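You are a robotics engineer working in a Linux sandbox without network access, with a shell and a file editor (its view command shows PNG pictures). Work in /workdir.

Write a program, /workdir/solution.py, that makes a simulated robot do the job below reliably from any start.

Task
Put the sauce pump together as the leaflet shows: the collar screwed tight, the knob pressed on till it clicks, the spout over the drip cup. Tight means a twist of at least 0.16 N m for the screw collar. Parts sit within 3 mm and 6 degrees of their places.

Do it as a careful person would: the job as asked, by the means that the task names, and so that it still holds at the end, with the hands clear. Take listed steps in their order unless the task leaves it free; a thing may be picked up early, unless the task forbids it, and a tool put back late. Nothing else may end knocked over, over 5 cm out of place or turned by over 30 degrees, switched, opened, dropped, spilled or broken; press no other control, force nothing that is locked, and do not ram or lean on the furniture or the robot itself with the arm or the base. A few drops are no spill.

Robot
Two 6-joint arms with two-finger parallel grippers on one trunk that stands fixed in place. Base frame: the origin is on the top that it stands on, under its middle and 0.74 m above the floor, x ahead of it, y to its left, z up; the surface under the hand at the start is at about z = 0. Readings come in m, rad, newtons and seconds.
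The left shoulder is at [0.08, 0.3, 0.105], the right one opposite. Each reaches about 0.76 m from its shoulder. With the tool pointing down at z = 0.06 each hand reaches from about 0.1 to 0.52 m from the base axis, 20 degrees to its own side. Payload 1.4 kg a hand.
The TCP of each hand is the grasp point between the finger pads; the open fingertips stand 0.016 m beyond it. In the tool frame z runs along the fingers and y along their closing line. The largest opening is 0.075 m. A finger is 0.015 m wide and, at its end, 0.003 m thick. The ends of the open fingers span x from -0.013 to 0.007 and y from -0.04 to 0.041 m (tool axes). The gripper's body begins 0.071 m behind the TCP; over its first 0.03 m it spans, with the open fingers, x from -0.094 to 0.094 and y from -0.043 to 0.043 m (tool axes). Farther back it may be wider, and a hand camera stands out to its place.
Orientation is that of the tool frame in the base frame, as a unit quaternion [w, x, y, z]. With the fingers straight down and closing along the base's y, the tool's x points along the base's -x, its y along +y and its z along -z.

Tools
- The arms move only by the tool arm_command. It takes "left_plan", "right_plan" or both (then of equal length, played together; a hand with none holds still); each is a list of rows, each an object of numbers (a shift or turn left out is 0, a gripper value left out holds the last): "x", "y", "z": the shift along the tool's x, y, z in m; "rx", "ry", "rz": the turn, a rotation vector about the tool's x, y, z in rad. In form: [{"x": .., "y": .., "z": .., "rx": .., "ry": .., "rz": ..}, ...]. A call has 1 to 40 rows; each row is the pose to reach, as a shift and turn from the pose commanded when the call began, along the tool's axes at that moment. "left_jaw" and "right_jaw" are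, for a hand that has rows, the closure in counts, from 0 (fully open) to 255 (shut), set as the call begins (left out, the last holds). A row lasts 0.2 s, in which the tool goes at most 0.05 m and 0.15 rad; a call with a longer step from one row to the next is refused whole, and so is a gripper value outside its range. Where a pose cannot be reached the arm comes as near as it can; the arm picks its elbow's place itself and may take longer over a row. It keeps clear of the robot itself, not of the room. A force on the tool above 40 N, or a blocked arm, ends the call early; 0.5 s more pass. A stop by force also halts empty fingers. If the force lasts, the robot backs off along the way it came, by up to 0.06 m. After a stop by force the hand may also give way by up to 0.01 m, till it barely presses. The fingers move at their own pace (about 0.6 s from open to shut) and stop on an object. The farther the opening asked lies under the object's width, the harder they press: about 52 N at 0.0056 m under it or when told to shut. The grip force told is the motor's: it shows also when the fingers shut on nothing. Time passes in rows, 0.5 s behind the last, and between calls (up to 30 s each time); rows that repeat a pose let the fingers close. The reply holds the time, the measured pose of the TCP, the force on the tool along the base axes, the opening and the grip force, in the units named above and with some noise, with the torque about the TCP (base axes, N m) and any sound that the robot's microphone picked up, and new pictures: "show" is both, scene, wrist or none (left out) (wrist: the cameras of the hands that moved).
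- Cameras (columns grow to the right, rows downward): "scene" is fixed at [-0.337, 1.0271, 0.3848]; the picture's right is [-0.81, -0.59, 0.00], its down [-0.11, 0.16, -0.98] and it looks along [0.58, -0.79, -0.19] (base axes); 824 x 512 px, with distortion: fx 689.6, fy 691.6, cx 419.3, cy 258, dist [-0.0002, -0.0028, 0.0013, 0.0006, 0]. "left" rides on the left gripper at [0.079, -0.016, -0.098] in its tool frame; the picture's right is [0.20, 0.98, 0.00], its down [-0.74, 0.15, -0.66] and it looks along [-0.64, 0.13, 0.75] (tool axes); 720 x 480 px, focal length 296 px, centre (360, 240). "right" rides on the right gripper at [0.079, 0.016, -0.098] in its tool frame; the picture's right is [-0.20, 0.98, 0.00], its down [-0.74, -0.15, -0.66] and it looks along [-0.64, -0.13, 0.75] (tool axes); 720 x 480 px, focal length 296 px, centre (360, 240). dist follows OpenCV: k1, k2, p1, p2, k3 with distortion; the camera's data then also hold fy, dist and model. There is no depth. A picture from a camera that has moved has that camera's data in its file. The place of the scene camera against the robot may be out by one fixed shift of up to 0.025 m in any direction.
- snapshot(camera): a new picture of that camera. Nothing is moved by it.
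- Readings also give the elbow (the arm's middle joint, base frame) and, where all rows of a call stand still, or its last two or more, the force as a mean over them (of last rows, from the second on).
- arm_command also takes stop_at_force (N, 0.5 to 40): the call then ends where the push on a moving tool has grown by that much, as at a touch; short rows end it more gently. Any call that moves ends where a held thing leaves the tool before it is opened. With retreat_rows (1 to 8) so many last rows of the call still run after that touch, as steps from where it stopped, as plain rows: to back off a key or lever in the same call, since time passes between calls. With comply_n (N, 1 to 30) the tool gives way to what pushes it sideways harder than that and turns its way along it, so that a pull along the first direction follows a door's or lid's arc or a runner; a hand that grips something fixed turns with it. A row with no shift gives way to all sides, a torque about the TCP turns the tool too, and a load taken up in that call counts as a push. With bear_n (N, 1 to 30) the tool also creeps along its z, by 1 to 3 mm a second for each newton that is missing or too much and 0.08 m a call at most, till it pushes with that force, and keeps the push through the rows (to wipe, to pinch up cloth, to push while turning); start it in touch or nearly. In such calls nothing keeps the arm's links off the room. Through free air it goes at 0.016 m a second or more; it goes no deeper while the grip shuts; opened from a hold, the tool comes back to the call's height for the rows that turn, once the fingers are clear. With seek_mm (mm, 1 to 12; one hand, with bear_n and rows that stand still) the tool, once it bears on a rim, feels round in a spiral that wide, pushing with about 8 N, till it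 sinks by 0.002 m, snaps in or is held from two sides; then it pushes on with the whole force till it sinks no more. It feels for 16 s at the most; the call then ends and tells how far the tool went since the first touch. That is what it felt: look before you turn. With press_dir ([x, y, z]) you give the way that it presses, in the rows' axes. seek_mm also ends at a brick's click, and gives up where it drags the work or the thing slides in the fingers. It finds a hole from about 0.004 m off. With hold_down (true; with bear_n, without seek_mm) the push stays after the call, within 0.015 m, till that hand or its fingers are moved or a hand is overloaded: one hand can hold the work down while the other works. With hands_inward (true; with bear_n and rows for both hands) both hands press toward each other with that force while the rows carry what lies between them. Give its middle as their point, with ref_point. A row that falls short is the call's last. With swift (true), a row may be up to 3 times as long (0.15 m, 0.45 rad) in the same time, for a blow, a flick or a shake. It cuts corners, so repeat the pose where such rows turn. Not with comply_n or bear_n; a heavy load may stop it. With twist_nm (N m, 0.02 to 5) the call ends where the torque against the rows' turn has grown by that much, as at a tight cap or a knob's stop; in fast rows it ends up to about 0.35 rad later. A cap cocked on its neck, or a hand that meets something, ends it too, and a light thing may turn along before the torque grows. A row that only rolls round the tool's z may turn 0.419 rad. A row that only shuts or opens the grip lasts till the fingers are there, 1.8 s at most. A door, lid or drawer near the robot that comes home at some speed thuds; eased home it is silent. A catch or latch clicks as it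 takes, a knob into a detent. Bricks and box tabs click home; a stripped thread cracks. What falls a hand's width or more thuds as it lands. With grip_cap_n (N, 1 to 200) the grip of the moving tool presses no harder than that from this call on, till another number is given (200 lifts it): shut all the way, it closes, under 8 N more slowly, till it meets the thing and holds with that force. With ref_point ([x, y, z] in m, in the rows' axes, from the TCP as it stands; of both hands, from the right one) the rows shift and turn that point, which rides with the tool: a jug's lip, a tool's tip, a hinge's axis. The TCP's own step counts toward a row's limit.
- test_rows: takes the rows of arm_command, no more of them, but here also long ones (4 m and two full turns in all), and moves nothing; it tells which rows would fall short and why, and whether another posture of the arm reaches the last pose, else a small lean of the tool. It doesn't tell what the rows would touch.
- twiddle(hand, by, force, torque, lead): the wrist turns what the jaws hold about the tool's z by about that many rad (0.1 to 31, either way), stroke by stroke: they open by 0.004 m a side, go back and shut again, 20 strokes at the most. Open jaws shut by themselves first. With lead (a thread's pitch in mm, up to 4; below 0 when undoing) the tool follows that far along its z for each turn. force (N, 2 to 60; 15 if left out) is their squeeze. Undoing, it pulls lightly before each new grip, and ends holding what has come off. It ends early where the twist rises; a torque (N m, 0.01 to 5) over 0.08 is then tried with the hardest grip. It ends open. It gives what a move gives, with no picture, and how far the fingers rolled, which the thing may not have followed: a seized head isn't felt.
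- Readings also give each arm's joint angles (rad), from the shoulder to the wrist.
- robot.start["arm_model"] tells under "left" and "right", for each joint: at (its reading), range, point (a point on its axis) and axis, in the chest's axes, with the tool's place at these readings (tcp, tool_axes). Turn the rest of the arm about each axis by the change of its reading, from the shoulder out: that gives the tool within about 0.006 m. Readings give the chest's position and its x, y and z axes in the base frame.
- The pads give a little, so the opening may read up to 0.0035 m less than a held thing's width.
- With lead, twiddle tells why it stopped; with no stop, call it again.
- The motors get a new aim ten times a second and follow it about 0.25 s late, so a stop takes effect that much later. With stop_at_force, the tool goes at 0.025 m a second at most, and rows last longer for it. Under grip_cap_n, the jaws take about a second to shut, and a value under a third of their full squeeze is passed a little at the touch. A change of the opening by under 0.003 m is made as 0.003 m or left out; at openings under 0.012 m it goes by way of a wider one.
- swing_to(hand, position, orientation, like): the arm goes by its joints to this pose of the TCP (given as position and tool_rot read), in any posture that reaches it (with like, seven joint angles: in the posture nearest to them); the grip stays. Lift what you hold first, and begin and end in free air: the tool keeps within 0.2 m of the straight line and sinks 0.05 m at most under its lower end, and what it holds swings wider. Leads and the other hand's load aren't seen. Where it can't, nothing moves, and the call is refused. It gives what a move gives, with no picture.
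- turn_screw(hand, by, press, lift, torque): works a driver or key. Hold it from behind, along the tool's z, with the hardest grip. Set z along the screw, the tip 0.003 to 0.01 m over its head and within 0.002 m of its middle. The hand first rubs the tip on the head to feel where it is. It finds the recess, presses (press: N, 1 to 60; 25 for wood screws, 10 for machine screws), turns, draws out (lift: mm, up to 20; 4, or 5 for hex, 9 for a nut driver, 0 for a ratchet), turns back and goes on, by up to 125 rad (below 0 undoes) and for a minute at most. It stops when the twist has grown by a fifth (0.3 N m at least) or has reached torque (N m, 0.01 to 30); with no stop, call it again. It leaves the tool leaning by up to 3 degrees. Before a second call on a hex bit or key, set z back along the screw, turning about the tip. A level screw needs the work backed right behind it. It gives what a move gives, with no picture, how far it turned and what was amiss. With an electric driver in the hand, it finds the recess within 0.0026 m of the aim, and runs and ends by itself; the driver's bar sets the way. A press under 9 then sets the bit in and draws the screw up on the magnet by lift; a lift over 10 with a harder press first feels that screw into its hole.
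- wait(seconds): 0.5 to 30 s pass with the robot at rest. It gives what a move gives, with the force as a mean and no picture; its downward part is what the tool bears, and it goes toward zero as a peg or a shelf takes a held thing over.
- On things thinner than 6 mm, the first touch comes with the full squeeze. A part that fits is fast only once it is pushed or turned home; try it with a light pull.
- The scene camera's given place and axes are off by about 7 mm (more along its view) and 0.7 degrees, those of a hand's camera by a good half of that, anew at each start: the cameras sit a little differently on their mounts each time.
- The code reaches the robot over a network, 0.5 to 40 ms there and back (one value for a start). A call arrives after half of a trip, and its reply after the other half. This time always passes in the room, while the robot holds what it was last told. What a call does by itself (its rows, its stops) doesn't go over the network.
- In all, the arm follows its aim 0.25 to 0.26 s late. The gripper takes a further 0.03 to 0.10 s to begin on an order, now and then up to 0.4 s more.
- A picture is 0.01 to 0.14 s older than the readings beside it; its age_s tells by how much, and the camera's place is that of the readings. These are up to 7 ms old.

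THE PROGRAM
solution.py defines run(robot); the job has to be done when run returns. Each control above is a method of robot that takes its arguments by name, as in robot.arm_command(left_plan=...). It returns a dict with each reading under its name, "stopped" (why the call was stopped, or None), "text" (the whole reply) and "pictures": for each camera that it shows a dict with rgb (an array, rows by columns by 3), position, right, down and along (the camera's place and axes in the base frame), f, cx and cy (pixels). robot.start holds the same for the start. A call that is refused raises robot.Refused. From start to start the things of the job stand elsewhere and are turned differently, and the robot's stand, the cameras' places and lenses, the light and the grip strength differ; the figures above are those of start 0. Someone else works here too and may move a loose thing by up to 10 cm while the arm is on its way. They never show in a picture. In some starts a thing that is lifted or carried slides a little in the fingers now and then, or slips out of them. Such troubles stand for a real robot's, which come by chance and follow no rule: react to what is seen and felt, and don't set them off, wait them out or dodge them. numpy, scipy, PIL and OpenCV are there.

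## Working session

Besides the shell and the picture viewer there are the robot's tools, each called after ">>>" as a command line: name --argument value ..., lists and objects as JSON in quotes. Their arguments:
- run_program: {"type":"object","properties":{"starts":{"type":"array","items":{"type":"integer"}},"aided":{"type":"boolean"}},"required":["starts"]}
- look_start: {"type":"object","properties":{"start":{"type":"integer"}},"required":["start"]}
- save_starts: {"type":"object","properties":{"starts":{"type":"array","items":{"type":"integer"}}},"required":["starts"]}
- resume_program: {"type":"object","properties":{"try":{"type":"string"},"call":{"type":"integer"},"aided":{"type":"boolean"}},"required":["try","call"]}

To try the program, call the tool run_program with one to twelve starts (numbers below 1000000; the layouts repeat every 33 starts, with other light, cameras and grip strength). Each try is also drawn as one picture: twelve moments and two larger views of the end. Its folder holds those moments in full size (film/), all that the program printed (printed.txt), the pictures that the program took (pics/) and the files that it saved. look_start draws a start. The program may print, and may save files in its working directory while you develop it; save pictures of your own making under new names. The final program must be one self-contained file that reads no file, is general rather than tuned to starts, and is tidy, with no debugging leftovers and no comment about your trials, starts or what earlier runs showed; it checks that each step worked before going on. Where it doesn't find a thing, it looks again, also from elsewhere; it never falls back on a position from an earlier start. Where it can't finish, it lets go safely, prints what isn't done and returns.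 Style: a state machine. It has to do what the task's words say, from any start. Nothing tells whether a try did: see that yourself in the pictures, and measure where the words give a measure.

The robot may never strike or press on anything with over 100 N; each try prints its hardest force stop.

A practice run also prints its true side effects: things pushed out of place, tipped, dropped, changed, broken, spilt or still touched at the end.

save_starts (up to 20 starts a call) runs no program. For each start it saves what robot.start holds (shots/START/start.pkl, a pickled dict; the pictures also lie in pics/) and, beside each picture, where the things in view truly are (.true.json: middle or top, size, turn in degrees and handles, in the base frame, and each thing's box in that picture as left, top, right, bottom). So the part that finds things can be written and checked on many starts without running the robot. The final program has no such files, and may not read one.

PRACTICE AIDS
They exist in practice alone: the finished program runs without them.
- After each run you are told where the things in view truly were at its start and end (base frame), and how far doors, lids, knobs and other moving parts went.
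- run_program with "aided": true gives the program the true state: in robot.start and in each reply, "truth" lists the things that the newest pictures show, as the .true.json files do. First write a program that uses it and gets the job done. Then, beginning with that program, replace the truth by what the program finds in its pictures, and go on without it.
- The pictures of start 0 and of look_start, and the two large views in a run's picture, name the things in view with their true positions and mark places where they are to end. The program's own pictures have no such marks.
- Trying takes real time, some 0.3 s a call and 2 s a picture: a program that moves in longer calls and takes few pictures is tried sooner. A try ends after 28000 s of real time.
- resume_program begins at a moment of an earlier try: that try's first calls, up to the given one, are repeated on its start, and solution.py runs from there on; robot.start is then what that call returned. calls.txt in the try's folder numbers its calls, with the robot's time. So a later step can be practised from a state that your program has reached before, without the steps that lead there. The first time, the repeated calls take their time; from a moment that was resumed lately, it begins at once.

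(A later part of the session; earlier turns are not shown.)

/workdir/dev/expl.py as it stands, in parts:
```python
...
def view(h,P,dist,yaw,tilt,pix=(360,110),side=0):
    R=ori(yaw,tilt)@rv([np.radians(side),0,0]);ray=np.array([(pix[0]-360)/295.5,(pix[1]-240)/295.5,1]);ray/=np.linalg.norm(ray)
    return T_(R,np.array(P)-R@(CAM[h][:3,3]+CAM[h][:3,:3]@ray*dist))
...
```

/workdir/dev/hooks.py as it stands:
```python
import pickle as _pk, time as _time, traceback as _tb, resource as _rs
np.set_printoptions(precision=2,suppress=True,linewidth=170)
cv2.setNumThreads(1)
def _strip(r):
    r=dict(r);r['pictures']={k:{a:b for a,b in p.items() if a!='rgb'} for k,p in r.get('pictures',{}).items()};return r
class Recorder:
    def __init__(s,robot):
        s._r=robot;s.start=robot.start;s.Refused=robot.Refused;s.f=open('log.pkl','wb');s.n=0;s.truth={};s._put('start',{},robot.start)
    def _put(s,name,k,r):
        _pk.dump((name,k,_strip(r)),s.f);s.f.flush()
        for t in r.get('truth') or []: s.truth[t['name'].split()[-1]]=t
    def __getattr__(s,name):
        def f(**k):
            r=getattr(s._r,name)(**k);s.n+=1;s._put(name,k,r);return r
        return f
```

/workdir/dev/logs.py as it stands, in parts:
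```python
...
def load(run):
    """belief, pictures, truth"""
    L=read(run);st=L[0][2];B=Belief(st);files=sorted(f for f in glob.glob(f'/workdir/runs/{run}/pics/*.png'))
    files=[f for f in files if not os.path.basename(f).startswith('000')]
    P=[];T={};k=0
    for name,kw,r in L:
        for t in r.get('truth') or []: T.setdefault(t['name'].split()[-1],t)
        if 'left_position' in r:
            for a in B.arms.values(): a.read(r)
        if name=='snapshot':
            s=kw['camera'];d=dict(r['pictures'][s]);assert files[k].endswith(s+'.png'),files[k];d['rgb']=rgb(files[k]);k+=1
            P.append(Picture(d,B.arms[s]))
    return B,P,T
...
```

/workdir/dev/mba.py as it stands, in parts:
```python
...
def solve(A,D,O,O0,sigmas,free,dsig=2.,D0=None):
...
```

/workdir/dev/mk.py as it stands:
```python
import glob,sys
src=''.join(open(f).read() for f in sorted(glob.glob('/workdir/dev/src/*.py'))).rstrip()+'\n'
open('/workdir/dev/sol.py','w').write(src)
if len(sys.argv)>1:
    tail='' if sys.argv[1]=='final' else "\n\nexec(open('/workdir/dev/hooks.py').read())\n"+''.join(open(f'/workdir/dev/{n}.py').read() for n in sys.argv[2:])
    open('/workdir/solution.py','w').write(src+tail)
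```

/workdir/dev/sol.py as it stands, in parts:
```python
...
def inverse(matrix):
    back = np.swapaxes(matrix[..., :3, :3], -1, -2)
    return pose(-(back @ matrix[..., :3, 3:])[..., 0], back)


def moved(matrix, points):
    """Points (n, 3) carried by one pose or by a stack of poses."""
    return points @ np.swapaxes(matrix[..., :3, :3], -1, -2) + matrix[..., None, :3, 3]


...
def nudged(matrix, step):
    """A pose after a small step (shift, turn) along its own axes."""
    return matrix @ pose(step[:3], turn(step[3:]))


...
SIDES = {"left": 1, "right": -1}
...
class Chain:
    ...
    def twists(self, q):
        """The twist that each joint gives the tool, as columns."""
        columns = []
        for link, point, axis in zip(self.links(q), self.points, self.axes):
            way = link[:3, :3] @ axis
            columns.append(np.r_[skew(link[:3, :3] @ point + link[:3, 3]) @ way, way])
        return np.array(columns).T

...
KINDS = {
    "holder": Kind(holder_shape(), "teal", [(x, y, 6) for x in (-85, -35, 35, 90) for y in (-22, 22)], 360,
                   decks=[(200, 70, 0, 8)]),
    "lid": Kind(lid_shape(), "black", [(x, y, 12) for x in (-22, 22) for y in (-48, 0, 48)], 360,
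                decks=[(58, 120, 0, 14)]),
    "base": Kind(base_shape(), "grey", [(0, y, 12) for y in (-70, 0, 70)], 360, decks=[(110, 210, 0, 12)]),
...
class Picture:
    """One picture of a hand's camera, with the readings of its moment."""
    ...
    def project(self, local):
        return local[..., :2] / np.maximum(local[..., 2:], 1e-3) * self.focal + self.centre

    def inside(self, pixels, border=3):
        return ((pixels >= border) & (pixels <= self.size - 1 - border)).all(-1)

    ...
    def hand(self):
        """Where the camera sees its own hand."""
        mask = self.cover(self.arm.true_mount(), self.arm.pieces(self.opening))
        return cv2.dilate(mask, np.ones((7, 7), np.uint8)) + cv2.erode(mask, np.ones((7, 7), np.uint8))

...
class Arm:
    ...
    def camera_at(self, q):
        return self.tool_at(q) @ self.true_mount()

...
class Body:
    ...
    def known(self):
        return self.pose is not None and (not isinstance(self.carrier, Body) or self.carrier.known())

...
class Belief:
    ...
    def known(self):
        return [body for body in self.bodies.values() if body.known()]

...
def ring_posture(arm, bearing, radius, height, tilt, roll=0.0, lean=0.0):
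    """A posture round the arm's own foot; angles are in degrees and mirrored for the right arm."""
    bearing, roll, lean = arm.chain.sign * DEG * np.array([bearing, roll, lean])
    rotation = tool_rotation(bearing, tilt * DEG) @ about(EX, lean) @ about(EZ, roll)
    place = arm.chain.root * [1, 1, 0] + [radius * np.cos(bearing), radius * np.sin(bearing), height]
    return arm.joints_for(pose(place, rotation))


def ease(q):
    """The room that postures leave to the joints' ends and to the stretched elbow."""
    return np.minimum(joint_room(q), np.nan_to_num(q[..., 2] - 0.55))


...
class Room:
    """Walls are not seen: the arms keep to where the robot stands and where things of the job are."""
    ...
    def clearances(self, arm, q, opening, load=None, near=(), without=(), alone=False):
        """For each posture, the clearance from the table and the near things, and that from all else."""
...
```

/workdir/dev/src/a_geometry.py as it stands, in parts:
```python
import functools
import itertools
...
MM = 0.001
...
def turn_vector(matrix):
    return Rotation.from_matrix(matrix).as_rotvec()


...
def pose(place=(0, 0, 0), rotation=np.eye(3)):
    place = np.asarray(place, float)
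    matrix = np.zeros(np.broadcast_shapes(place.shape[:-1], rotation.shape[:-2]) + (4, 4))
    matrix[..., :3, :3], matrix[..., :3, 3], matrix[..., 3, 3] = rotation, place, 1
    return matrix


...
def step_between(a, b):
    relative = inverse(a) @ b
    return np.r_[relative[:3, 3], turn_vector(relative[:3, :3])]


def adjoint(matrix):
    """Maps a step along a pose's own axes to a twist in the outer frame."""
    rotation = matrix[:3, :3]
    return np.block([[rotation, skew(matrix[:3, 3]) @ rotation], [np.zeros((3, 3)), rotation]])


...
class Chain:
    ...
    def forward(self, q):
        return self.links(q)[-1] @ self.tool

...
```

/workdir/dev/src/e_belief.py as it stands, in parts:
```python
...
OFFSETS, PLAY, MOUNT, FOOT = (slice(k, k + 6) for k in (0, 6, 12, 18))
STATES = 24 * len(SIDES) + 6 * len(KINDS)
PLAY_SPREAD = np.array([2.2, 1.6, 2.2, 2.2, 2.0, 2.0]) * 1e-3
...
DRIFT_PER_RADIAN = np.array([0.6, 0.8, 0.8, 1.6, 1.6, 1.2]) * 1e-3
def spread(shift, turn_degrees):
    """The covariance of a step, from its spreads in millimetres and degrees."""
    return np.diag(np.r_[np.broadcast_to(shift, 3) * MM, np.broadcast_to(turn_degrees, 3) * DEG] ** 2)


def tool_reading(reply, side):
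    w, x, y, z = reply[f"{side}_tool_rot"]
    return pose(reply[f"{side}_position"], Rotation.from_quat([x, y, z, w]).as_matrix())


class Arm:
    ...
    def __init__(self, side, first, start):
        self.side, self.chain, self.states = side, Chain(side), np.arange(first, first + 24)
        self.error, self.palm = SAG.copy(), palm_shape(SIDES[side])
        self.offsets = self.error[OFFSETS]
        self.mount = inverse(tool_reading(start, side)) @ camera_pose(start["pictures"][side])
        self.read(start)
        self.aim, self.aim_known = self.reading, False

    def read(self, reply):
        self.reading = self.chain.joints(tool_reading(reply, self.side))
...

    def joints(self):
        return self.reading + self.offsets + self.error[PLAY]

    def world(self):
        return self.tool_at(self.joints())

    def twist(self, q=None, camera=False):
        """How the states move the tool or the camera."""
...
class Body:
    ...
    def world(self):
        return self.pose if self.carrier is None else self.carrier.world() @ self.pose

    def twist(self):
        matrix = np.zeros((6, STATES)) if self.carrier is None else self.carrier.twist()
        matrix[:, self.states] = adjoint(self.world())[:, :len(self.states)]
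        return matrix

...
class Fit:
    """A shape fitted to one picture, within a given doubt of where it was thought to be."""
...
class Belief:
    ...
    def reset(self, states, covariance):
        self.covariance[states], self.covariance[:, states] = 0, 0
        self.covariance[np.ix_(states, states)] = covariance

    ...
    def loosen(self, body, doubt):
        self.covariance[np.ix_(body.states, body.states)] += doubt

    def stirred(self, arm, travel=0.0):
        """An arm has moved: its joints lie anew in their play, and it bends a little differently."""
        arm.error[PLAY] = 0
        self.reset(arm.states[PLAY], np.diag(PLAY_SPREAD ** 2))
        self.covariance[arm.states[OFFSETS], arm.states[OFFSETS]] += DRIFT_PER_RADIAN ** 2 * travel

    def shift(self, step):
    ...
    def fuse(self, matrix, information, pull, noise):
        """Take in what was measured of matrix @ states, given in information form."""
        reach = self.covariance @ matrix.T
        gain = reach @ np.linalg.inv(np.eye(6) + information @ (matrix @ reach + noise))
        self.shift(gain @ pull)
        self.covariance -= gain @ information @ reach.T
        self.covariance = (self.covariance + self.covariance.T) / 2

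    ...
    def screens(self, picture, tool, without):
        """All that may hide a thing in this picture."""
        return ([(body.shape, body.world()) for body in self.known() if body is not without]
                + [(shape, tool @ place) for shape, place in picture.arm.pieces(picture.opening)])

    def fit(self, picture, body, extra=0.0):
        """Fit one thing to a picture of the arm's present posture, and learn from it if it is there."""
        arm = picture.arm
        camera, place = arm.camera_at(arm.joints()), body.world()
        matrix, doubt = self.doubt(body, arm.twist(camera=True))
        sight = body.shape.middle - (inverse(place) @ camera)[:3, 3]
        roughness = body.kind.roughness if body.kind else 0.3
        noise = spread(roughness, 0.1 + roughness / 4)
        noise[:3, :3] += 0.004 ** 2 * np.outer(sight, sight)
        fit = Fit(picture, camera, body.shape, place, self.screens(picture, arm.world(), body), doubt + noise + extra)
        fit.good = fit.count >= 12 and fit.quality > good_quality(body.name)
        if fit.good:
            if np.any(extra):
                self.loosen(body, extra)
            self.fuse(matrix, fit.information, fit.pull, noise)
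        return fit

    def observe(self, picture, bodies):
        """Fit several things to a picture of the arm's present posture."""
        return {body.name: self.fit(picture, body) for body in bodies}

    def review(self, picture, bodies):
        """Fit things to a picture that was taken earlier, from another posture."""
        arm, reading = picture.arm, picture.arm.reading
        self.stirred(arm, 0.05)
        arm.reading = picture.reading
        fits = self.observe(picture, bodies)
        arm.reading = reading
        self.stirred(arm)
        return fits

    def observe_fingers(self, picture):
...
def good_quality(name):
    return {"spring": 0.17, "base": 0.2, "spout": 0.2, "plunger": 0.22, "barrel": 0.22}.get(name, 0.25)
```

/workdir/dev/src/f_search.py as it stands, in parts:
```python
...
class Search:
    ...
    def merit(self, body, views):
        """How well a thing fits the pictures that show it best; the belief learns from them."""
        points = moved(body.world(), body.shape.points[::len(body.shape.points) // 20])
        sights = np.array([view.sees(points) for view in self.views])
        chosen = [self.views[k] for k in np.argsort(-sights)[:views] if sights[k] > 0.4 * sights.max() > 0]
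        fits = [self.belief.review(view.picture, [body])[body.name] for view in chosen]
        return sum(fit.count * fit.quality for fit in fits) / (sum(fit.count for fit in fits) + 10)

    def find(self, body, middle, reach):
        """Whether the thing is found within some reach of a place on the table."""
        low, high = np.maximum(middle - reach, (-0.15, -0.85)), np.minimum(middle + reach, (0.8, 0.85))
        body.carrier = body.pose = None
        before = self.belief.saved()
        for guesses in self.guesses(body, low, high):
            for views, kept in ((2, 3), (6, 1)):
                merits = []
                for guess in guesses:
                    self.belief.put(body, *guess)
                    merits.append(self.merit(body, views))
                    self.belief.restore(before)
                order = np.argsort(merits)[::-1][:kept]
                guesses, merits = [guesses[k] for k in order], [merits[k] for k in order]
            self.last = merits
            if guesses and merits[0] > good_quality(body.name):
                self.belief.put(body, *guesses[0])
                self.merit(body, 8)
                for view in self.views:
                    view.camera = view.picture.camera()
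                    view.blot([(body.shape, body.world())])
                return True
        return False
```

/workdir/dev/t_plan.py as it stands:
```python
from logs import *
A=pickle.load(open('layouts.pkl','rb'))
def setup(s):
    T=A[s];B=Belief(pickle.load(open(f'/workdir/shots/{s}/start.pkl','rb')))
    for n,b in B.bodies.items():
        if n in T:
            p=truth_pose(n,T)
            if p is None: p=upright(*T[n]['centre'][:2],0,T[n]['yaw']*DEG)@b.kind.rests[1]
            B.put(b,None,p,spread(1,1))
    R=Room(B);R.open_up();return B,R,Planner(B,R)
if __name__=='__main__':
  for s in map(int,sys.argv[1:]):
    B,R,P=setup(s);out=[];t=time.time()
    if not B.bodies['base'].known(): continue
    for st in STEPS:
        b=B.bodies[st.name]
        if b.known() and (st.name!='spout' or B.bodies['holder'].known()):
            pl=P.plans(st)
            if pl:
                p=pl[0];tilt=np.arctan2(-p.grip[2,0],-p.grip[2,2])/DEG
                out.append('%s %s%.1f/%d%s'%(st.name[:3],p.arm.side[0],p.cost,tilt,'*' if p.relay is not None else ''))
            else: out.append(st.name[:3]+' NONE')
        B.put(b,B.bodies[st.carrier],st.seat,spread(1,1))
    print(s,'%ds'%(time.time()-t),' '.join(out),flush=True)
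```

View /workdir/start0/pics/000_scene.png

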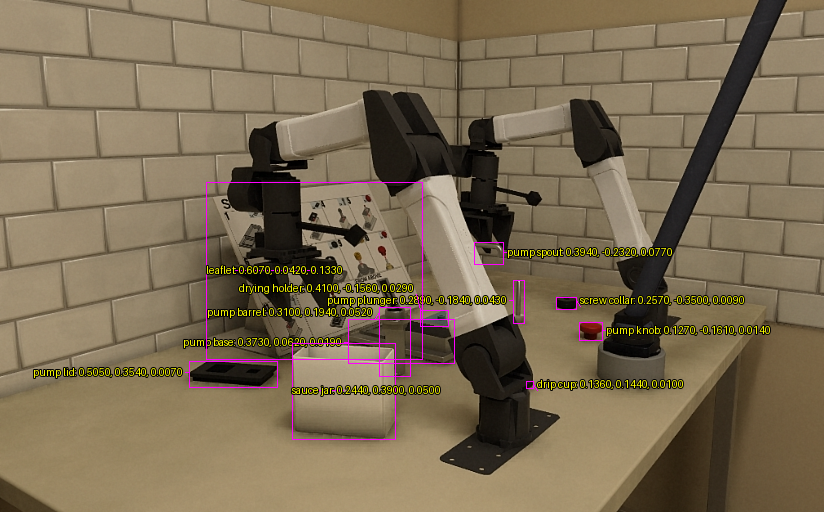

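```bash
cd /workdir/dev; python mk.py; cat > t_cover.py <<'EOF'
from logs import *
A=pickle.load(open('layouts.pkl','rb'))
st=pickle.load(open('/workdir/shots/0/start.pkl','rb'))
B=Belief(st);R=Room(B);arm=B.arms['left'];pic=Picture(st['pictures']['left'],arm)
P=np.array([t['centre'] for T in A.values() for n,t in T.items() if n in KINDS and n!='leaflet'])
print(P.min(0),P.max(0));L=np.array([T['leaflet']['centre']+[T['leaflet']['yaw']] for T in A.values() if 'leaflet' in T]);print(L.min(0),L.max(0))
P=np.r_[P,P*[1,-1,1]]
def sees(q,pts):
    cam=arm.camera_at(q);loc=moved(inverse(cam),pts);px=pic.project(loc);ok=(loc[:,2]>.05)&pic.inside(px,25)&(np.linalg.norm(loc,axis=1)<.62)
    c,r=px[ok].astype(int).T;ok[np.flatnonzero(ok)[pic.hand[r,c]>0]]=False
    return ok*np.clip(.35/np.linalg.norm(loc,axis=1),0,1)
def cover(lst):
    return np.array([sees(ring_posture(arm,*s),P)+sees(ring_posture(arm,*s),P*[1,-1,1]) for s in lst])
def clear(s):
    q=ring_posture(arm,*s)
    return ease(q)>.04 and R.clearances(arm,q[None],.075,alone=True)[1,0]>.02
OLD=[(45,.23,.27,28,0),(20,.25,.27,28,0),(-5,.25,.27,28,0),(-30,.25,.27,28,0),(-55,.25,.27,28,0),(-76,.23,.27,28,0),
 (-85,.21,.225,18,-80),(-60,.22,.225,18,-80),(-35,.22,.225,18,-80),(-10,.22,.225,18,-80),(15,.22,.225,18,-80),(40,.21,.225,18,-80),
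 (15,.3,.23,22,60),(-35,.35,.25,30,35,12)]
def rep(lst):
    c=cover(lst);n=(c>0).sum(0);print(len(lst),'views: pct',np.percentile(n,[0,1,5,25,50]),'weight',np.percentile(c.sum(0),[0,1,5,25,50]));print(P[(n<3)&(P[:,1]>0)][:,:2].round(2).tolist())
if __name__=='__main__':
    print([clear(s) for s in OLD]);rep(OLD);rep([s for s in OLD if clear(s)])
    C=[(b,r,z,t,ro) for b in range(-90,20,10) for r,z,t in ((.25,.27,28),(.22,.225,18),(.3,.23,22),(.35,.25,30)) for ro in (-110,-80,-45,0,45,80,110)]
    C=[s for s in C if clear(s)];print(len(C));M=cover(C);got=np.zeros(len(P));ch=[]
    for k in range(14):
        i=np.argmax(-np.exp(-(got+M)/1.3).sum(1)-1e3*np.isin(np.arange(len(C)),ch));ch.append(i);got+=M[i]
    print([C[i] for i in ch]);rep([C[i] for i in ch])
EOF
OMP_NUM_THREADS=1 python t_cover.py
```

```text
[-0.02 -0.68  0.01] [0.66 0.6  0.08]
[  0.52  -0.36   0.13 -95.  ] [  0.64   0.2    0.13 -44.  ]
[np.False_, np.False_, np.True_, np.True_, np.True_, np.True_, np.False_, np.True_, np.True_, np.True_, np.False_, np.False_, np.False_, np.True_]
14 views: pct [1.  2.  2.  5.  6.5] weight [0.76 1.99 2.7  4.69 6.12]
[[0.09, 0.07], [-0.02, 0.14], [0.12, 0.04], [0.14, 0.01], [0.06, 0.14], [0.09, 0.13], [0.12, 0.08], [0.07, 0.09], [0.14, 0.05], [0.12, 0.0], [0.11, 0.08], [0.09, 0.02], [0.05, 0.1], [0.08, 0.08], [0.11, 0.08], [0.03, 0.13], [0.11, 0.68], [0.13, 0.02], [0.08, 0.08], [0.15, 0.02], [0.1, 0.04], [0.07, 0.15], [0.06, 0.14], [0.04, 0.1]]
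8 views: pct [0. 1. 1. 3. 5.] weight [0.   0.61 0.78 2.19 4.28]
[[0.24, 0.39], [0.23, 0.43], [0.09, 0.07], [-0.02, 0.14], [0.12, 0.04], [0.37, 0.55], [0.34, 0.36], [0.1, 0.45], [0.28, 0.38], [0.4, 0.6], [0.33, 0.46], [0.25, 0.56], [0.14, 0.01], [0.33, 0.41], [0.1, 0.14], [0.06, 0.14], [0.36, 0.42], [0.36, 0.53], [0.36, 0.35], [0.26, 0.51], [0.52, 0.5], [0.19, 0.48], [0.09, 0.13], [0.31, 0.52], [0.12, 0.08], [0.28, 0.39], [0.08, 0.13], [0.21, 0.52], [0.07, 0.09], [0.14, 0.05], [0.2, 0.51], [0.37, 0.35], [0.26, 0.4], [0.12, 0.0], [0.44, 0.56], [0.37, 0.35], [0.33, 0.51], [0.32, 0.42], [0.11, 0.08], [0.42, 0.52], [0.19, 0.58], [0.35, 0.36], [0.21, 0.42], [0.09, 0.02], [0.2, 0.03], [0.26, 0.43], [0.05, 0.1], [0.47, 0.52], [0.25, 0.41], [0.12, 0.46], [0.28, 0.54], [0.16, 0.05], [0.08, 0.08], [0.32, 0.37], [0.18, 0.04], [0.11, 0.08], [0.1, 0.13], [0.03, 0.13], [0.19, 0.59], [0.26, 0.57], [0.38, 0.38], [0.35, 0.61], [0.11, 0.68], [0.36, 0.54], [0.13, 0.02], [0.19, 0.52], [0.36, 0.46], [0.14, 0.46], [0.24, 0.41], [0.08, 0.08], [0.1, 0.13], [0.36, 0.4], [0.15, 0.02], [0.4, 0.55], [0.38, 0.46], [0.22, 0.48], [0.1, 0.04], [0.33, 0.54], [0.37, 0.46], [0.34, 0.37], [0.36, 0.48], [0.39, 0.5], [0.11, 0.12], [0.38, 0.49], [0.33, 0.38], [0.07, 0.15], [0.37, 0.47], [0.25, 0.49], [0.3, 0.59], [0.06, 0.14], [0.04, 0.1], [0.29, 0.62], [0.29, 0.51], [0.44, 0.58], [0.13, 0.55], [0.32, 0.44]]
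243
[(-70, 0.22, 0.225, 18, -80), (-50, 0.22, 0.225, 18, -45), (-80, 0.3, 0.23, 22, -80), (0, 0.22, 0.225, 18, -45), (-10, 0.22, 0.225, 18, -80), (-20, 0.22, 0.225, 18, -45), (-80, 0.3, 0.23, 22, -110), (0, 0.25, 0.27, 28, -110), (0, 0.3, 0.23, 22, -80), (-90, 0.35, 0.25, 30, -110), (-10, 0.22, 0.225, 18, -45), (0, 0.22, 0.225, 18, 0), (-40, 0.22, 0.225, 18, -80), (0, 0.22, 0.225, 18, -110)]
14 views: pct [1. 3. 4. 6. 8.] weight [0.65 3.49 4.36 6.92 8.38]
[[-0.02, 0.14], [0.11, 0.68]]
```

```bash
cd /workdir/dev; cat > t_cover2.py <<'EOF'
from t_cover import *
from t_plan import setup
L1=[(0,.25,.27,28,0),(-25,.25,.27,28,0),(-50,.25,.27,28,0),(-74,.24,.27,28,0),(-80,.3,.23,22,-105),(-72,.22,.225,18,-80),(-50,.22,.225,18,-55),
(-28,.22,.225,18,-85),(0,.22,.225,18,-110),(-3,.28,.23,22,-78),(-3,.22,.225,18,-45),(-35,.33,.25,30,35,12),(-45,.28,.23,22,70)]
L2=[(20,.25,.27,28,0),(45,.23,.27,28,0),(70,.23,.27,28,0),(65,.22,.225,18,-80),(40,.22,.225,18,-80),(18,.22,.225,18,-80),(-12,.3,.25,28,-25),(-38,.3,.25,28,-30),(-62,.3,.25,28,-25),(-85,.27,.25,28,-50),(-65,.28,.225,20,50),(-20,.25,.225,20,95),(25,.26,.225,20,60)]
print([int(clear(s)) for s in L1],[int(clear(s)) for s in L2],[round(float(ease(ring_posture(arm,*s))),2) for s in L1+L2]);rep(L1);rep(L1+L2)
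worst=[]
for s in A:
    B2,R2,_=setup(s)
    if not B2.bodies['leaflet'].known(): continue
    for a in B2.arms.values():
        q=np.array([ring_posture(a,*x) for x in L1]);q=np.concatenate([np.linspace(u,v,8) for u,v in zip(q,q[1:])])
        c=R2.clearances(a,q,.075,near=B2.known(),alone=True)[0];worst.append((round(c.min(),3),s,a.side,int(c.argmin())//8))
print(sorted(worst)[:8])
EOF
OMP_NUM_THREADS=1 python t_cover2.py
```

```text
[-0.02 -0.68  0.01] [0.66 0.6  0.08]
[  0.52  -0.36   0.13 -95.  ] [  0.64   0.2    0.13 -44.  ]
[1, 1, 1, 1, 1, 1, 1, 1, 1, 1, 1, 1, 1] [0, 0, 0, 0, 0, 0, 1, 1, 1, 1, 1, 1, 0] [0.11, 0.11, 0.11, 0.1, 0.24, 0.09, 0.09, 0.09, 0.08, 0.21, 0.09, 0.28, 0.21, 0.11, 0.09, 0.09, 0.09, 0.09, 0.09, 0.23, 0.24, 0.23, 0.22, 0.18, 0.17, 0.17]
13 views: pct [0. 2. 3. 5. 8.] weight [0.   1.48 2.49 4.85 7.54]
[[-0.02, 0.14], [0.1, 0.45], [0.25, 0.56], [0.26, 0.51], [0.21, 0.52], [0.19, 0.58], [0.09, 0.02], [0.03, 0.13], [0.19, 0.59], [0.26, 0.57], [0.35, 0.61], [0.11, 0.68], [0.3, 0.59], [0.04, 0.1], [0.29, 0.62]]
26 views: pct [ 3.  4.  6.  9. 12.] weight [ 2.5   4.45  5.49  8.57 11.92]
[]
[(np.float64(0.04), 9, 'right', 10), (np.float64(0.041), 2, 'left', 10), (np.float64(0.048), 5, 'left', 11), (np.float64(0.048), 27, 'left', 8), (np.float64(0.051), 21, 'left', 8), (np.float64(0.052), 29, 'right', 10), (np.float64(0.053), 2, 'right', 10), (np.float64(0.054), 4, 'right', 7)]
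```

```bash
cd /workdir/dev; python - <<'EOF'
import re
p='src/e_belief.py';s=open(p).read()
s=s.replace('''        self.aim, self.aim_known = self.reading, False

    def read''','''        self.aim, self.aim_known, self.lag = self.reading, False, np.zeros(6)

    def read''')
s=s.replace('''    def joints(self):
        return self.reading + self.offsets + self.error[PLAY]
''','''    def joints(self):
        return self.reading + self.offsets + self.error[PLAY]

    def lead(self):
        """How far the aim must lie from the true joint angles that are wanted."""
        return self.lag - self.offsets - self.error[PLAY]
''')
s=s.replace('''    def stirred(self, arm, travel=0.0):
        """An arm has moved: its joints lie anew in their play, and it bends a little differently."""
        arm.error[PLAY] = 0
        self.reset(arm.states[PLAY], np.diag(PLAY_SPREAD ** 2))
        self.covariance[arm.states[OFFSETS], arm.states[OFFSETS]] += DRIFT_PER_RADIAN ** 2 * travel
''','''    def hand_over(self, body, carrier):
        """A thing stays where it is, but from now on it rides on another carrier."""
        change, place = np.eye(STATES), body.world()
        change[body.states] = self.doubt(body, 0 if carrier is None else carrier.twist())[0]
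        body.carrier, body.pose = carrier, place if carrier is None else inverse(carrier.world()) @ place
        self.covariance = change @ self.covariance @ change.T

    def centre(self, body, point):
        """The fingers have shut on a thing: a point of it has come to lie midway between them."""
        across = body.pose[1, :3]
        self.loosen(body, carried(body.pose, spread([0.5, 2.5, 0.2], [1.0, 0.7, 0.7])))
        row = np.r_[across, np.cross(point, across)] / (0.25 * MM)
        self.fuse(np.eye(STATES)[body.states], np.outer(row, row),
                  -row * moved(body.pose, point[None])[0, 1] / (0.25 * MM), np.zeros((6, 6)))

    def stirred(self, arm, travel=0.0, kept=0.0):
        """An arm has moved: its joints lie anew in their play, and it bends a little differently."""
        play = arm.states[PLAY]
        arm.error[PLAY] *= kept
        self.covariance[play] *= kept
        self.covariance[:, play] *= kept
        self.covariance[play, play] += (1 - kept ** 2) * PLAY_SPREAD ** 2
        self.covariance[arm.states[OFFSETS], arm.states[OFFSETS]] += DRIFT_PER_RADIAN ** 2 * travel
''')
s=s.replace('''def tool_reading(''','''def carried(place, doubt):
    """A doubt given along a carrier's axes, along those of a thing at some place on it."""
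    matrix = adjoint(inverse(place))
    return matrix @ doubt @ matrix.T


def tool_reading(''')
old=s[s.index('    def fit(self, picture, body, extra=0.0):'):s.index('    def observe(self')]
s=s.replace(old,'''    def fit(self, picture, body, leeways=()):
        """Fit one thing to a picture of the arm's present posture, and learn from it if it is there.

        Leeways are further doubts, ever wider, which are granted where the thing fits better for them.
        """
        arm = picture.arm
        camera, place = arm.camera_at(arm.joints()), body.world()
        matrix, doubt = self.doubt(body, arm.twist(camera=True))
        sight = body.shape.middle - (inverse(place) @ camera)[:3, 3]
        roughness = body.kind.roughness if body.kind else 0.3
        noise = spread(roughness, 0.1 + roughness / 4)
        noise[:3, :3] += 0.004 ** 2 * np.outer(sight, sight)
        scene = picture, camera, body.shape, place, self.screens(picture, arm.world(), body)
        fit, granted = Fit(*scene, doubt + noise), 0.0
        for leeway in leeways:
            other = Fit(*scene, doubt + noise + leeway)
            surprise = other.step @ np.linalg.solve(doubt + noise, other.step)
            if other.count >= 12 and other.quality > fit.quality + 0.04 and surprise > 16:
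                fit, granted = other, leeway
            if fit.quality > 2 * good_quality(body.name):
                break
        fit.good = fit.count >= 12 and fit.quality > good_quality(body.name)
        if fit.good:
            self.loosen(body, granted)
            self.fuse(matrix, fit.information, fit.pull, noise)
        return fit

''')
s=s.replace('''        arm, reading = picture.arm, picture.arm.reading
        self.stirred(arm, 0.05)
        arm.reading = picture.reading
        fits = self.observe(picture, bodies)
        arm.reading = reading
        self.stirred(arm)
        return fits
''','''        arm, reading = picture.arm, picture.arm.reading
        self.stirred(arm, 0.05)
        arm.reading = picture.reading
        fit = self.fit(picture, body)
        arm.reading = reading
        self.stirred(arm)
        return fit
''')
s=s.replace('''    def review(self, picture, bodies):
        """Fit things to''','''    def review(self, picture, body):
        """Fit a thing to''')
s=s.replace(s[s.index('    def observe(self'):s.index('    def review(')],'')
open(p,'w').write(s)
p='src/f_search.py';s=open(p).read()
s=s.replace("self.belief.review(view.picture, [body])[body.name]","self.belief.review(view.picture, body)").replace("            self.last = merits\n","")
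open(p,'w').write(s)
EOF
cat > src/g_driver.py <<'EOF'
# ---------------------------------------------------------------------------
# Driver: turns true joint angles into the robot's rows.
# ---------------------------------------------------------------------------

STIFFNESS = np.array([80.0, 80.0, 80.0, 10.0, 10.0, 10.0])
WIDEST = 0.075


class Trouble(Exception):
    """A step cannot go on as planned."""


class Driver:
    def __init__(self, robot, belief):
        self.robot, self.belief, self.reply = robot, belief, robot.start

    def call(self, arm, name, **arguments):
        before = arm.reading
        try:
            self.reply = getattr(self.robot, name)(**arguments)
        except self.robot.Refused as refusal:
            raise Trouble(f"refused: {refusal}") from None
        for each in self.belief.arms.values():
            each.read(self.reply)
        travel = np.abs(arm.reading - before).max()
        self.belief.stirred(arm, travel, 0.9 * np.exp(-travel / 0.3))
        return self.reply

    @staticmethod
    def rows(arm, aims):
        here = arm.chain.forward(arm.aim)
        steps = [step_between(here, tool) for tool in arm.chain.forward(np.array(aims))]
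        return [dict(zip(("x", "y", "z", "rx", "ry", "rz"), map(float, step))) for step in steps]

    def play(self, arm, aims, opening=None, **options):
        """One row for each aim. Raises Trouble where the robot stops or falls short."""
        if opening is not None:
            options[f"{arm.side}_jaw"] = int(round(255 * np.clip(1 - opening / WIDEST, 0, 1)))
        for first in range(0, len(aims), 40):
            some = aims[first:first + 40]
            reply = self.call(arm, "arm_command", **{f"{arm.side}_plan": self.rows(arm, some)}, **options)
            arm.aim = some[-1]
            if reply["stopped"] or "out of reach" in reply["text"]:
                arm.aim, arm.aim_known, arm.lag = arm.reading, False, np.zeros(6)
                raise Trouble(reply["stopped"] or "out of reach")

    @staticmethod
    def paced(arm, corners, pace):
        """Aims from the present one through some corners, starting and ending gently."""
        corners = np.array([arm.aim, *corners])
        fine = np.concatenate([corners[:1]] + [np.linspace(a, b, 13)[1:] for a, b in zip(corners, corners[1:])])
        tools = arm.chain.forward(fine)
        shifts = np.linalg.norm(np.diff(tools[:, :3, 3], axis=0), axis=1) / 0.042
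        turns = np.linalg.norm(turn_vector(np.swapaxes(tools[:-1, :3, :3], 1, 2) @ tools[1:, :3, :3]), axis=1) / 0.13
        way = np.r_[0, np.cumsum(np.maximum(shifts, turns) / pace + 1e-9)]
        speeds = np.ones(int(way[-1] + 1.9))
        speeds[0] = speeds[-1] = 0.55
        marks = np.cumsum(speeds) * way[-1] / speeds.sum()
        return list(np.array([np.interp(marks, way, column) for column in fine.T]).T)

    def follow(self, arm, postures, pace=1.0, rest=2, **options):
        """Go through some postures; a posture given twice in a row is dwelt on."""
        aims = np.array(postures) + arm.lead()
        if not np.isfinite(aims).all():
            raise Trouble("out of reach")
        self.play(arm, self.paced(arm, aims, pace) + [aims[-1]] * rest, **options)

    def stay(self, arm, count, **options):
        self.play(arm, [arm.aim] * count, **options)

    def pin(self, arm):
        """In free air, make sure that the robot aims where this program thinks it does."""
        if not arm.aim_known:
            tool = arm.chain.forward(arm.aim)
            x, y, z, w = map(float, Rotation.from_matrix(tool[:3, :3]).as_quat())
            with contextlib.suppress(Trouble):
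                reply = self.call(arm, "swing_to", hand=arm.side, position=tool[:3, 3].tolist(),
                                  orientation=[w, x, y, z])
                arm.aim_known = not reply["stopped"]

    def allows(self, arm, postures):
        """Whether the robot itself would go through these postures."""
        aims = self.paced(arm, np.array(postures) + arm.lead(), 2.0)
        rows = self.rows(arm, aims[::-1][::len(aims) // 40 + 1][::-1])
        try:
            return "fall short" not in self.robot.test_rows(**{f"{arm.side}_plan": rows})["text"]
        except self.robot.Refused:
            return False

    def picture(self, arm):
        return Picture(self.robot.snapshot(camera=arm.side)["pictures"][arm.side], arm)


EOF
sed -i 's/^import functools/import contextlib\nimport functools/' src/a_geometry.py
python - <<'EOF'
import pickle
f=open('/workdir/runs/015_start9/log.pkl','rb');n=0
seen=set()
while True:
    try: name,k,r=pickle.load(f)
    except EOFError: break
    key=(name,'fall short' in r.get('text',''))
    if key not in seen: seen.add(key);print(name,list(r.keys()),'\n',r.get('text','')[:900],'\n')
EOF
```

```text
Traceback (most recent call last):
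  File "<stdin>", line 2, in <module>
FileNotFoundError: [Errno 2] No such file or directory: '/workdir/runs/015_start9/log.pkl'
```

```bash
cd /workdir/dev; cat selfc.py | head -30; python - <<'EOF'
from logs import *
L=read('014_start0')
seen=set()
for name,k,r in L:
    if name not in seen: seen.add(name);print(name,list(r.keys()),'\n',r.get('text','')[:1200],'\n')
# stiffness: wrench vs lag
B=Belief(L[0][2]);X=[];Y=[]
aim={s:None for s in SIDES}
for name,k,r in L:
    if name=='swing_to':
        w,x,y,z=k['orientation'];aim[k['hand']]=pose(k['position'],Rotation.from_quat([x,y,z,w]).as_matrix())
    if name=='arm_command':
        for s in SIDES:
            if s+'_plan' in k and aim[s] is not None:
                row=k[s+'_plan'][-1];aim[s]=nudged(aim[s],np.array([row[c] for c in ('x','y','z','rx','ry','rz')]))
                a=B.arms[s];a.read(r);qa=a.chain.joints(aim[s]);F=np.array(r[s+'_wrist_force']);M=np.array(r[s+'_ft_torque']);p=tool_reading(r,s)[:3,3]
                tau=a.chain.twists(a.reading).T@np.r_[F,M+np.cross(p,F)]
                X.append(qa-a.reading);Y.append(tau)
X=np.array(X);Y=np.array(Y)
print((X*1e3).round(1)[:14]);print(Y[:14])
for j in range(6): print(j,np.polyfit(X[:,j],Y[:,j],1),np.corrcoef(X[:,j],Y[:,j])[0,1])
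EOF
```

```text
def run(robot):
    B=Belief(robot.start);D=Driver(robot,B);arm=B.arms['right'];arm.error[:]=0;R=Room(B);rng=np.random.default_rng(0);out=[]
    while len(out)<420:
        if len(out)<300:
            r=rng.uniform(.05,.2);bear=rng.uniform(-70,40);z=rng.uniform(.015,.2) if rng.random()<.5 else rng.uniform(.015,.05)
        else: r=rng.uniform(.17,.33);bear=rng.uniform(-110,-60);z=rng.uniform(.015,.2)
        a=(rng.uniform(-30,25),rng.uniform(-115,115),rng.uniform(-10,10))
        q=ring_posture(arm,bear,r,z,*a);q0=ring_posture(arm,bear*(len(out)<300)-50*(len(out)>=300),r+.1,z,*a);q1=ring_posture(arm,bear/2,.3,.1,0,a[1]/2)
        if min(ease(q),ease(q0))<.03: continue
        far=R.clearances(arm,q[None],.075)[1,0]
        if not -.04<far<.012: continue
        try: t=robot.test_rows(right_plan=D.rows(arm,[q1,q0,q]))['text']
        except robot.Refused as e: continue
        out.append((q,far,t))
    _pk.dump(out,open('out.pkl','wb'))
start ['stopped', 'text', 'clock', 'left_position', 'left_tool_rot', 'left_wrist_force', 'left_ft_torque', 'left_opening', 'left_grasp_force', 'left_joint angles', 'left_elbow', 'right_position', 'right_tool_rot', 'right_wrist_force', 'right_ft_torque', 'right_opening', 'right_grasp_force', 'right_joint angles', 'right_elbow', 'chest position', 'chest axes', 'truth', 'pictures', 'arm_model'] 
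 clock: 0.0
left_position: [0.3992, 0.2964, 0.118]
left_tool_rot: [0.003, -0.004, 1.0, -0.005]
left_wrist_force: [-0.6, 0.1, 0.7]
left_ft_torque: [-0.04, 0.02, 0.01]
left_opening: 0.0749
left_grasp_force: 0.2
left_joint angles: [0.003, 0.429, 0.0, 1.328, 1.377, 1.56, 0.012]
left_elbow: [0.19, 0.2991, 0.345]
right_position: [0.3997, -0.2968, 0.1309]
right_tool_rot: [0.004, 0.004, 1.0, 0.004]
right_wrist_force: [-1.5, -0.4, -0.8]
right_ft_torque: [0.0, 0.03, 0.0]
right_opening: 0.0749
right_grasp_force: 0.0
right_joint angles: [0.003, 0.435, 0.0, 1.271, 1.429, 1.562, 0.012]
right_elbow: [0.191, -0.2992, 0.345]
chest position: [-0.0, 0.0001, 0.1049]
chest axes: [[1.0, 0.0, 0.0], [0.0, 1.0, 0.0], [0.0, 0.0, 1.0]] 

arm_command ['stopped', 'text', 'clock', 'left_position', 'left_tool_rot', 'left_wrist_force', 'left_ft_torque', 'left_opening', 'left_grasp_force', 'left_joint angles', 'left_elbow', 'right_position', 'right_tool_rot', 'right_wrist_force', 'right_ft_torque', 'right_opening', 'right_grasp_force', 'right_joint angles', 'right_elbow', "left joints allow a turn about the tool's z of", 'chest position', 'chest axes', 'truth', 'pictures'] 
 clock: 1.6
left_position: [0.3968, 0.2965, 0.2357]
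left_tool_rot: [0.207, -0.001, 0.978, -0.001]
left_wrist_force: [-0.2, 0.0, -1.0]
left_ft_torque: [-0.01, 0.04, -0.05]
left_opening: 0.0749
left_grasp_force: 0.0
left_joint angles: [0.01, 0.117, 0.0, 1.26, 1.346, 1.573, 0.012]
left_elbow: [0.1111, 0.2989, 0.3669]
right_position: [0.3997, -0.2967, 0.1309]
right_tool_rot: [0.004, 0.004, 1.0, 0.004]
right_wrist_force: [0.5, -0.2, -0.7]
right_ft_torque: [0.01, 0.01, -0.01]
right_opening: 0.0749
right_grasp_force: 0.1
right_joint angles: [0.003, 0.435, 0.0, 1.271, 1.429, 1.562, 0.012]
right_elbow: [0.191, -0.2992, 0.345]
left joints allow a turn about the tool's z of: [2.094, -2.094]
chest position: [-0.0, 0.0001, 0.1049]
chest axes: [[1.0, 0.0, 0.0], [0.0, 1.0, 0.0], [0.0, 0.0, 1.0]] 

swing_to ['stopped', 'text', 'clock', 'left_position', 'left_tool_rot', 'left_wrist_force', 'left_ft_torque', 'left_opening', 'left_grasp_force', 'left_joint angles', 'left_elbow', 'right_position', 'right_tool_rot', 'right_wrist_force', 'right_ft_torque', 'right_opening', 'right_grasp_force', 'right_joint angles', 'right_elbow', 'chest position', 'chest axes', 'truth', 'pictures'] 
 clock: 2.3
left_position: [0.3981, 0.2962, 0.2362]
left_tool_rot: [0.21, -0.002, 0.978, 0.0]
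left_wrist_force: [2.1, 0.3, 0.6]
left_ft_torque: [-0.02, 0.02, -0.03]
left_opening: 0.0749
left_grasp_force: 0.1
left_joint angles: [0.012, 0.117, 0.0, 1.26, 1.342, 1.574, 0.014]
left_elbow: [0.1111, 0.2989, 0.3669]
right_position: [0.3997, -0.2967, 0.1309]
right_tool_rot: [0.004, 0.004, 1.0, 0.004]
right_wrist_force: [-0.1, 0.0, 0.3]
right_ft_torque: [0.0, -0.02, 0.03]
right_opening: 0.0749
right_grasp_force: 0.0
right_joint angles: [0.003, 0.435, 0.0, 1.271, 1.429, 1.562, 0.012]
right_elbow: [0.191, -0.2992, 0.345]
chest position: [-0.0, 0.0001, 0.1049]
chest axes: [[1.0, 0.0, 0.0], [0.0, 1.0, 0.0], [0.0, 0.0, 1.0]] 

snapshot ['stopped', 'text', 'taken', 'truth', 'pictures'] 
 taken 

[[  3.7  -6.6   8.2   4.1   3.3  12.3]
 [ -2.7  -2.7   1.2   8.3 -12.5 -10.4]
 [  7.8  -4.6   6.2   4.2   4.6  13.4]
 [ -6.3   0.8   2.  -11.6  -4.   -3.8]
 [  2.9  -0.4   2.4  -9.4  -1.5  -5.7]
 [ -3.7  -1.7  -0.5  -3.8  -4.5  -7.2]
 [  4.1  -4.8   4.2  -1.1  -2.1  -9.6]
 [  3.2  -1.   -2.2   9.7   0.1  -4.1]
 [  2.   -3.9   5.3   3.3  -5.6  12.7]
 [  3.5   1.1   0.9  -9.8  -1.4  11.5]
 [  7.7   0.6  -2.7  -2.7  -1.5  10.3]
 [  0.   -0.2  -2.   -3.7  -1.4   9.7]
 [ -6.1  -2.3   2.2  -2.2  -1.7   4.2]
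 [  0.1  -2.7   3.    3.   -4.5   5.8]]
[[-0.17 -0.23 -0.71 -0.49  0.14 -0.05]
 [ 0.07  0.03 -0.37 -0.39 -0.04  0.06]
 [-0.03 -0.13 -0.36 -0.24  0.06 -0.02]
 [ 0.01  0.3   0.72  0.45 -0.03  0.02]
 [ 0.1  -0.05 -0.29 -0.21 -0.04  0.06]
 [-0.04  0.14  0.58  0.41  0.01  0.06]
 [-0.17 -0.32 -0.87 -0.57  0.12 -0.  ]
 [ 0.02 -0.37 -0.91 -0.55 -0.02  0.04]
 [ 0.04 -0.2  -0.32 -0.09 -0.03 -0.02]
 [ 0.14  0.33  0.85  0.42  0.08 -0.11]
 [ 0.26  0.08  0.19  0.13 -0.16  0.01]
 [-0.02  0.14  0.39  0.19  0.1  -0.06]
 [ 0.09 -0.04  0.1   0.13  0.02 -0.11]
 [-0.1  -0.07 -0.42 -0.36  0.05  0.02]]
0 [-3.3   0.07] -0.08758497507621309
1 [14.67  0.01] 0.17131684201654068
2 [-54.78  -0.02] -0.2704512213298968
3 [-30.94  -0.04] -0.5072533410547386
4 [ 1.07 -0.02] 0.0854527282510053
5 [-2.62  0.01] -0.34987887057892475
```

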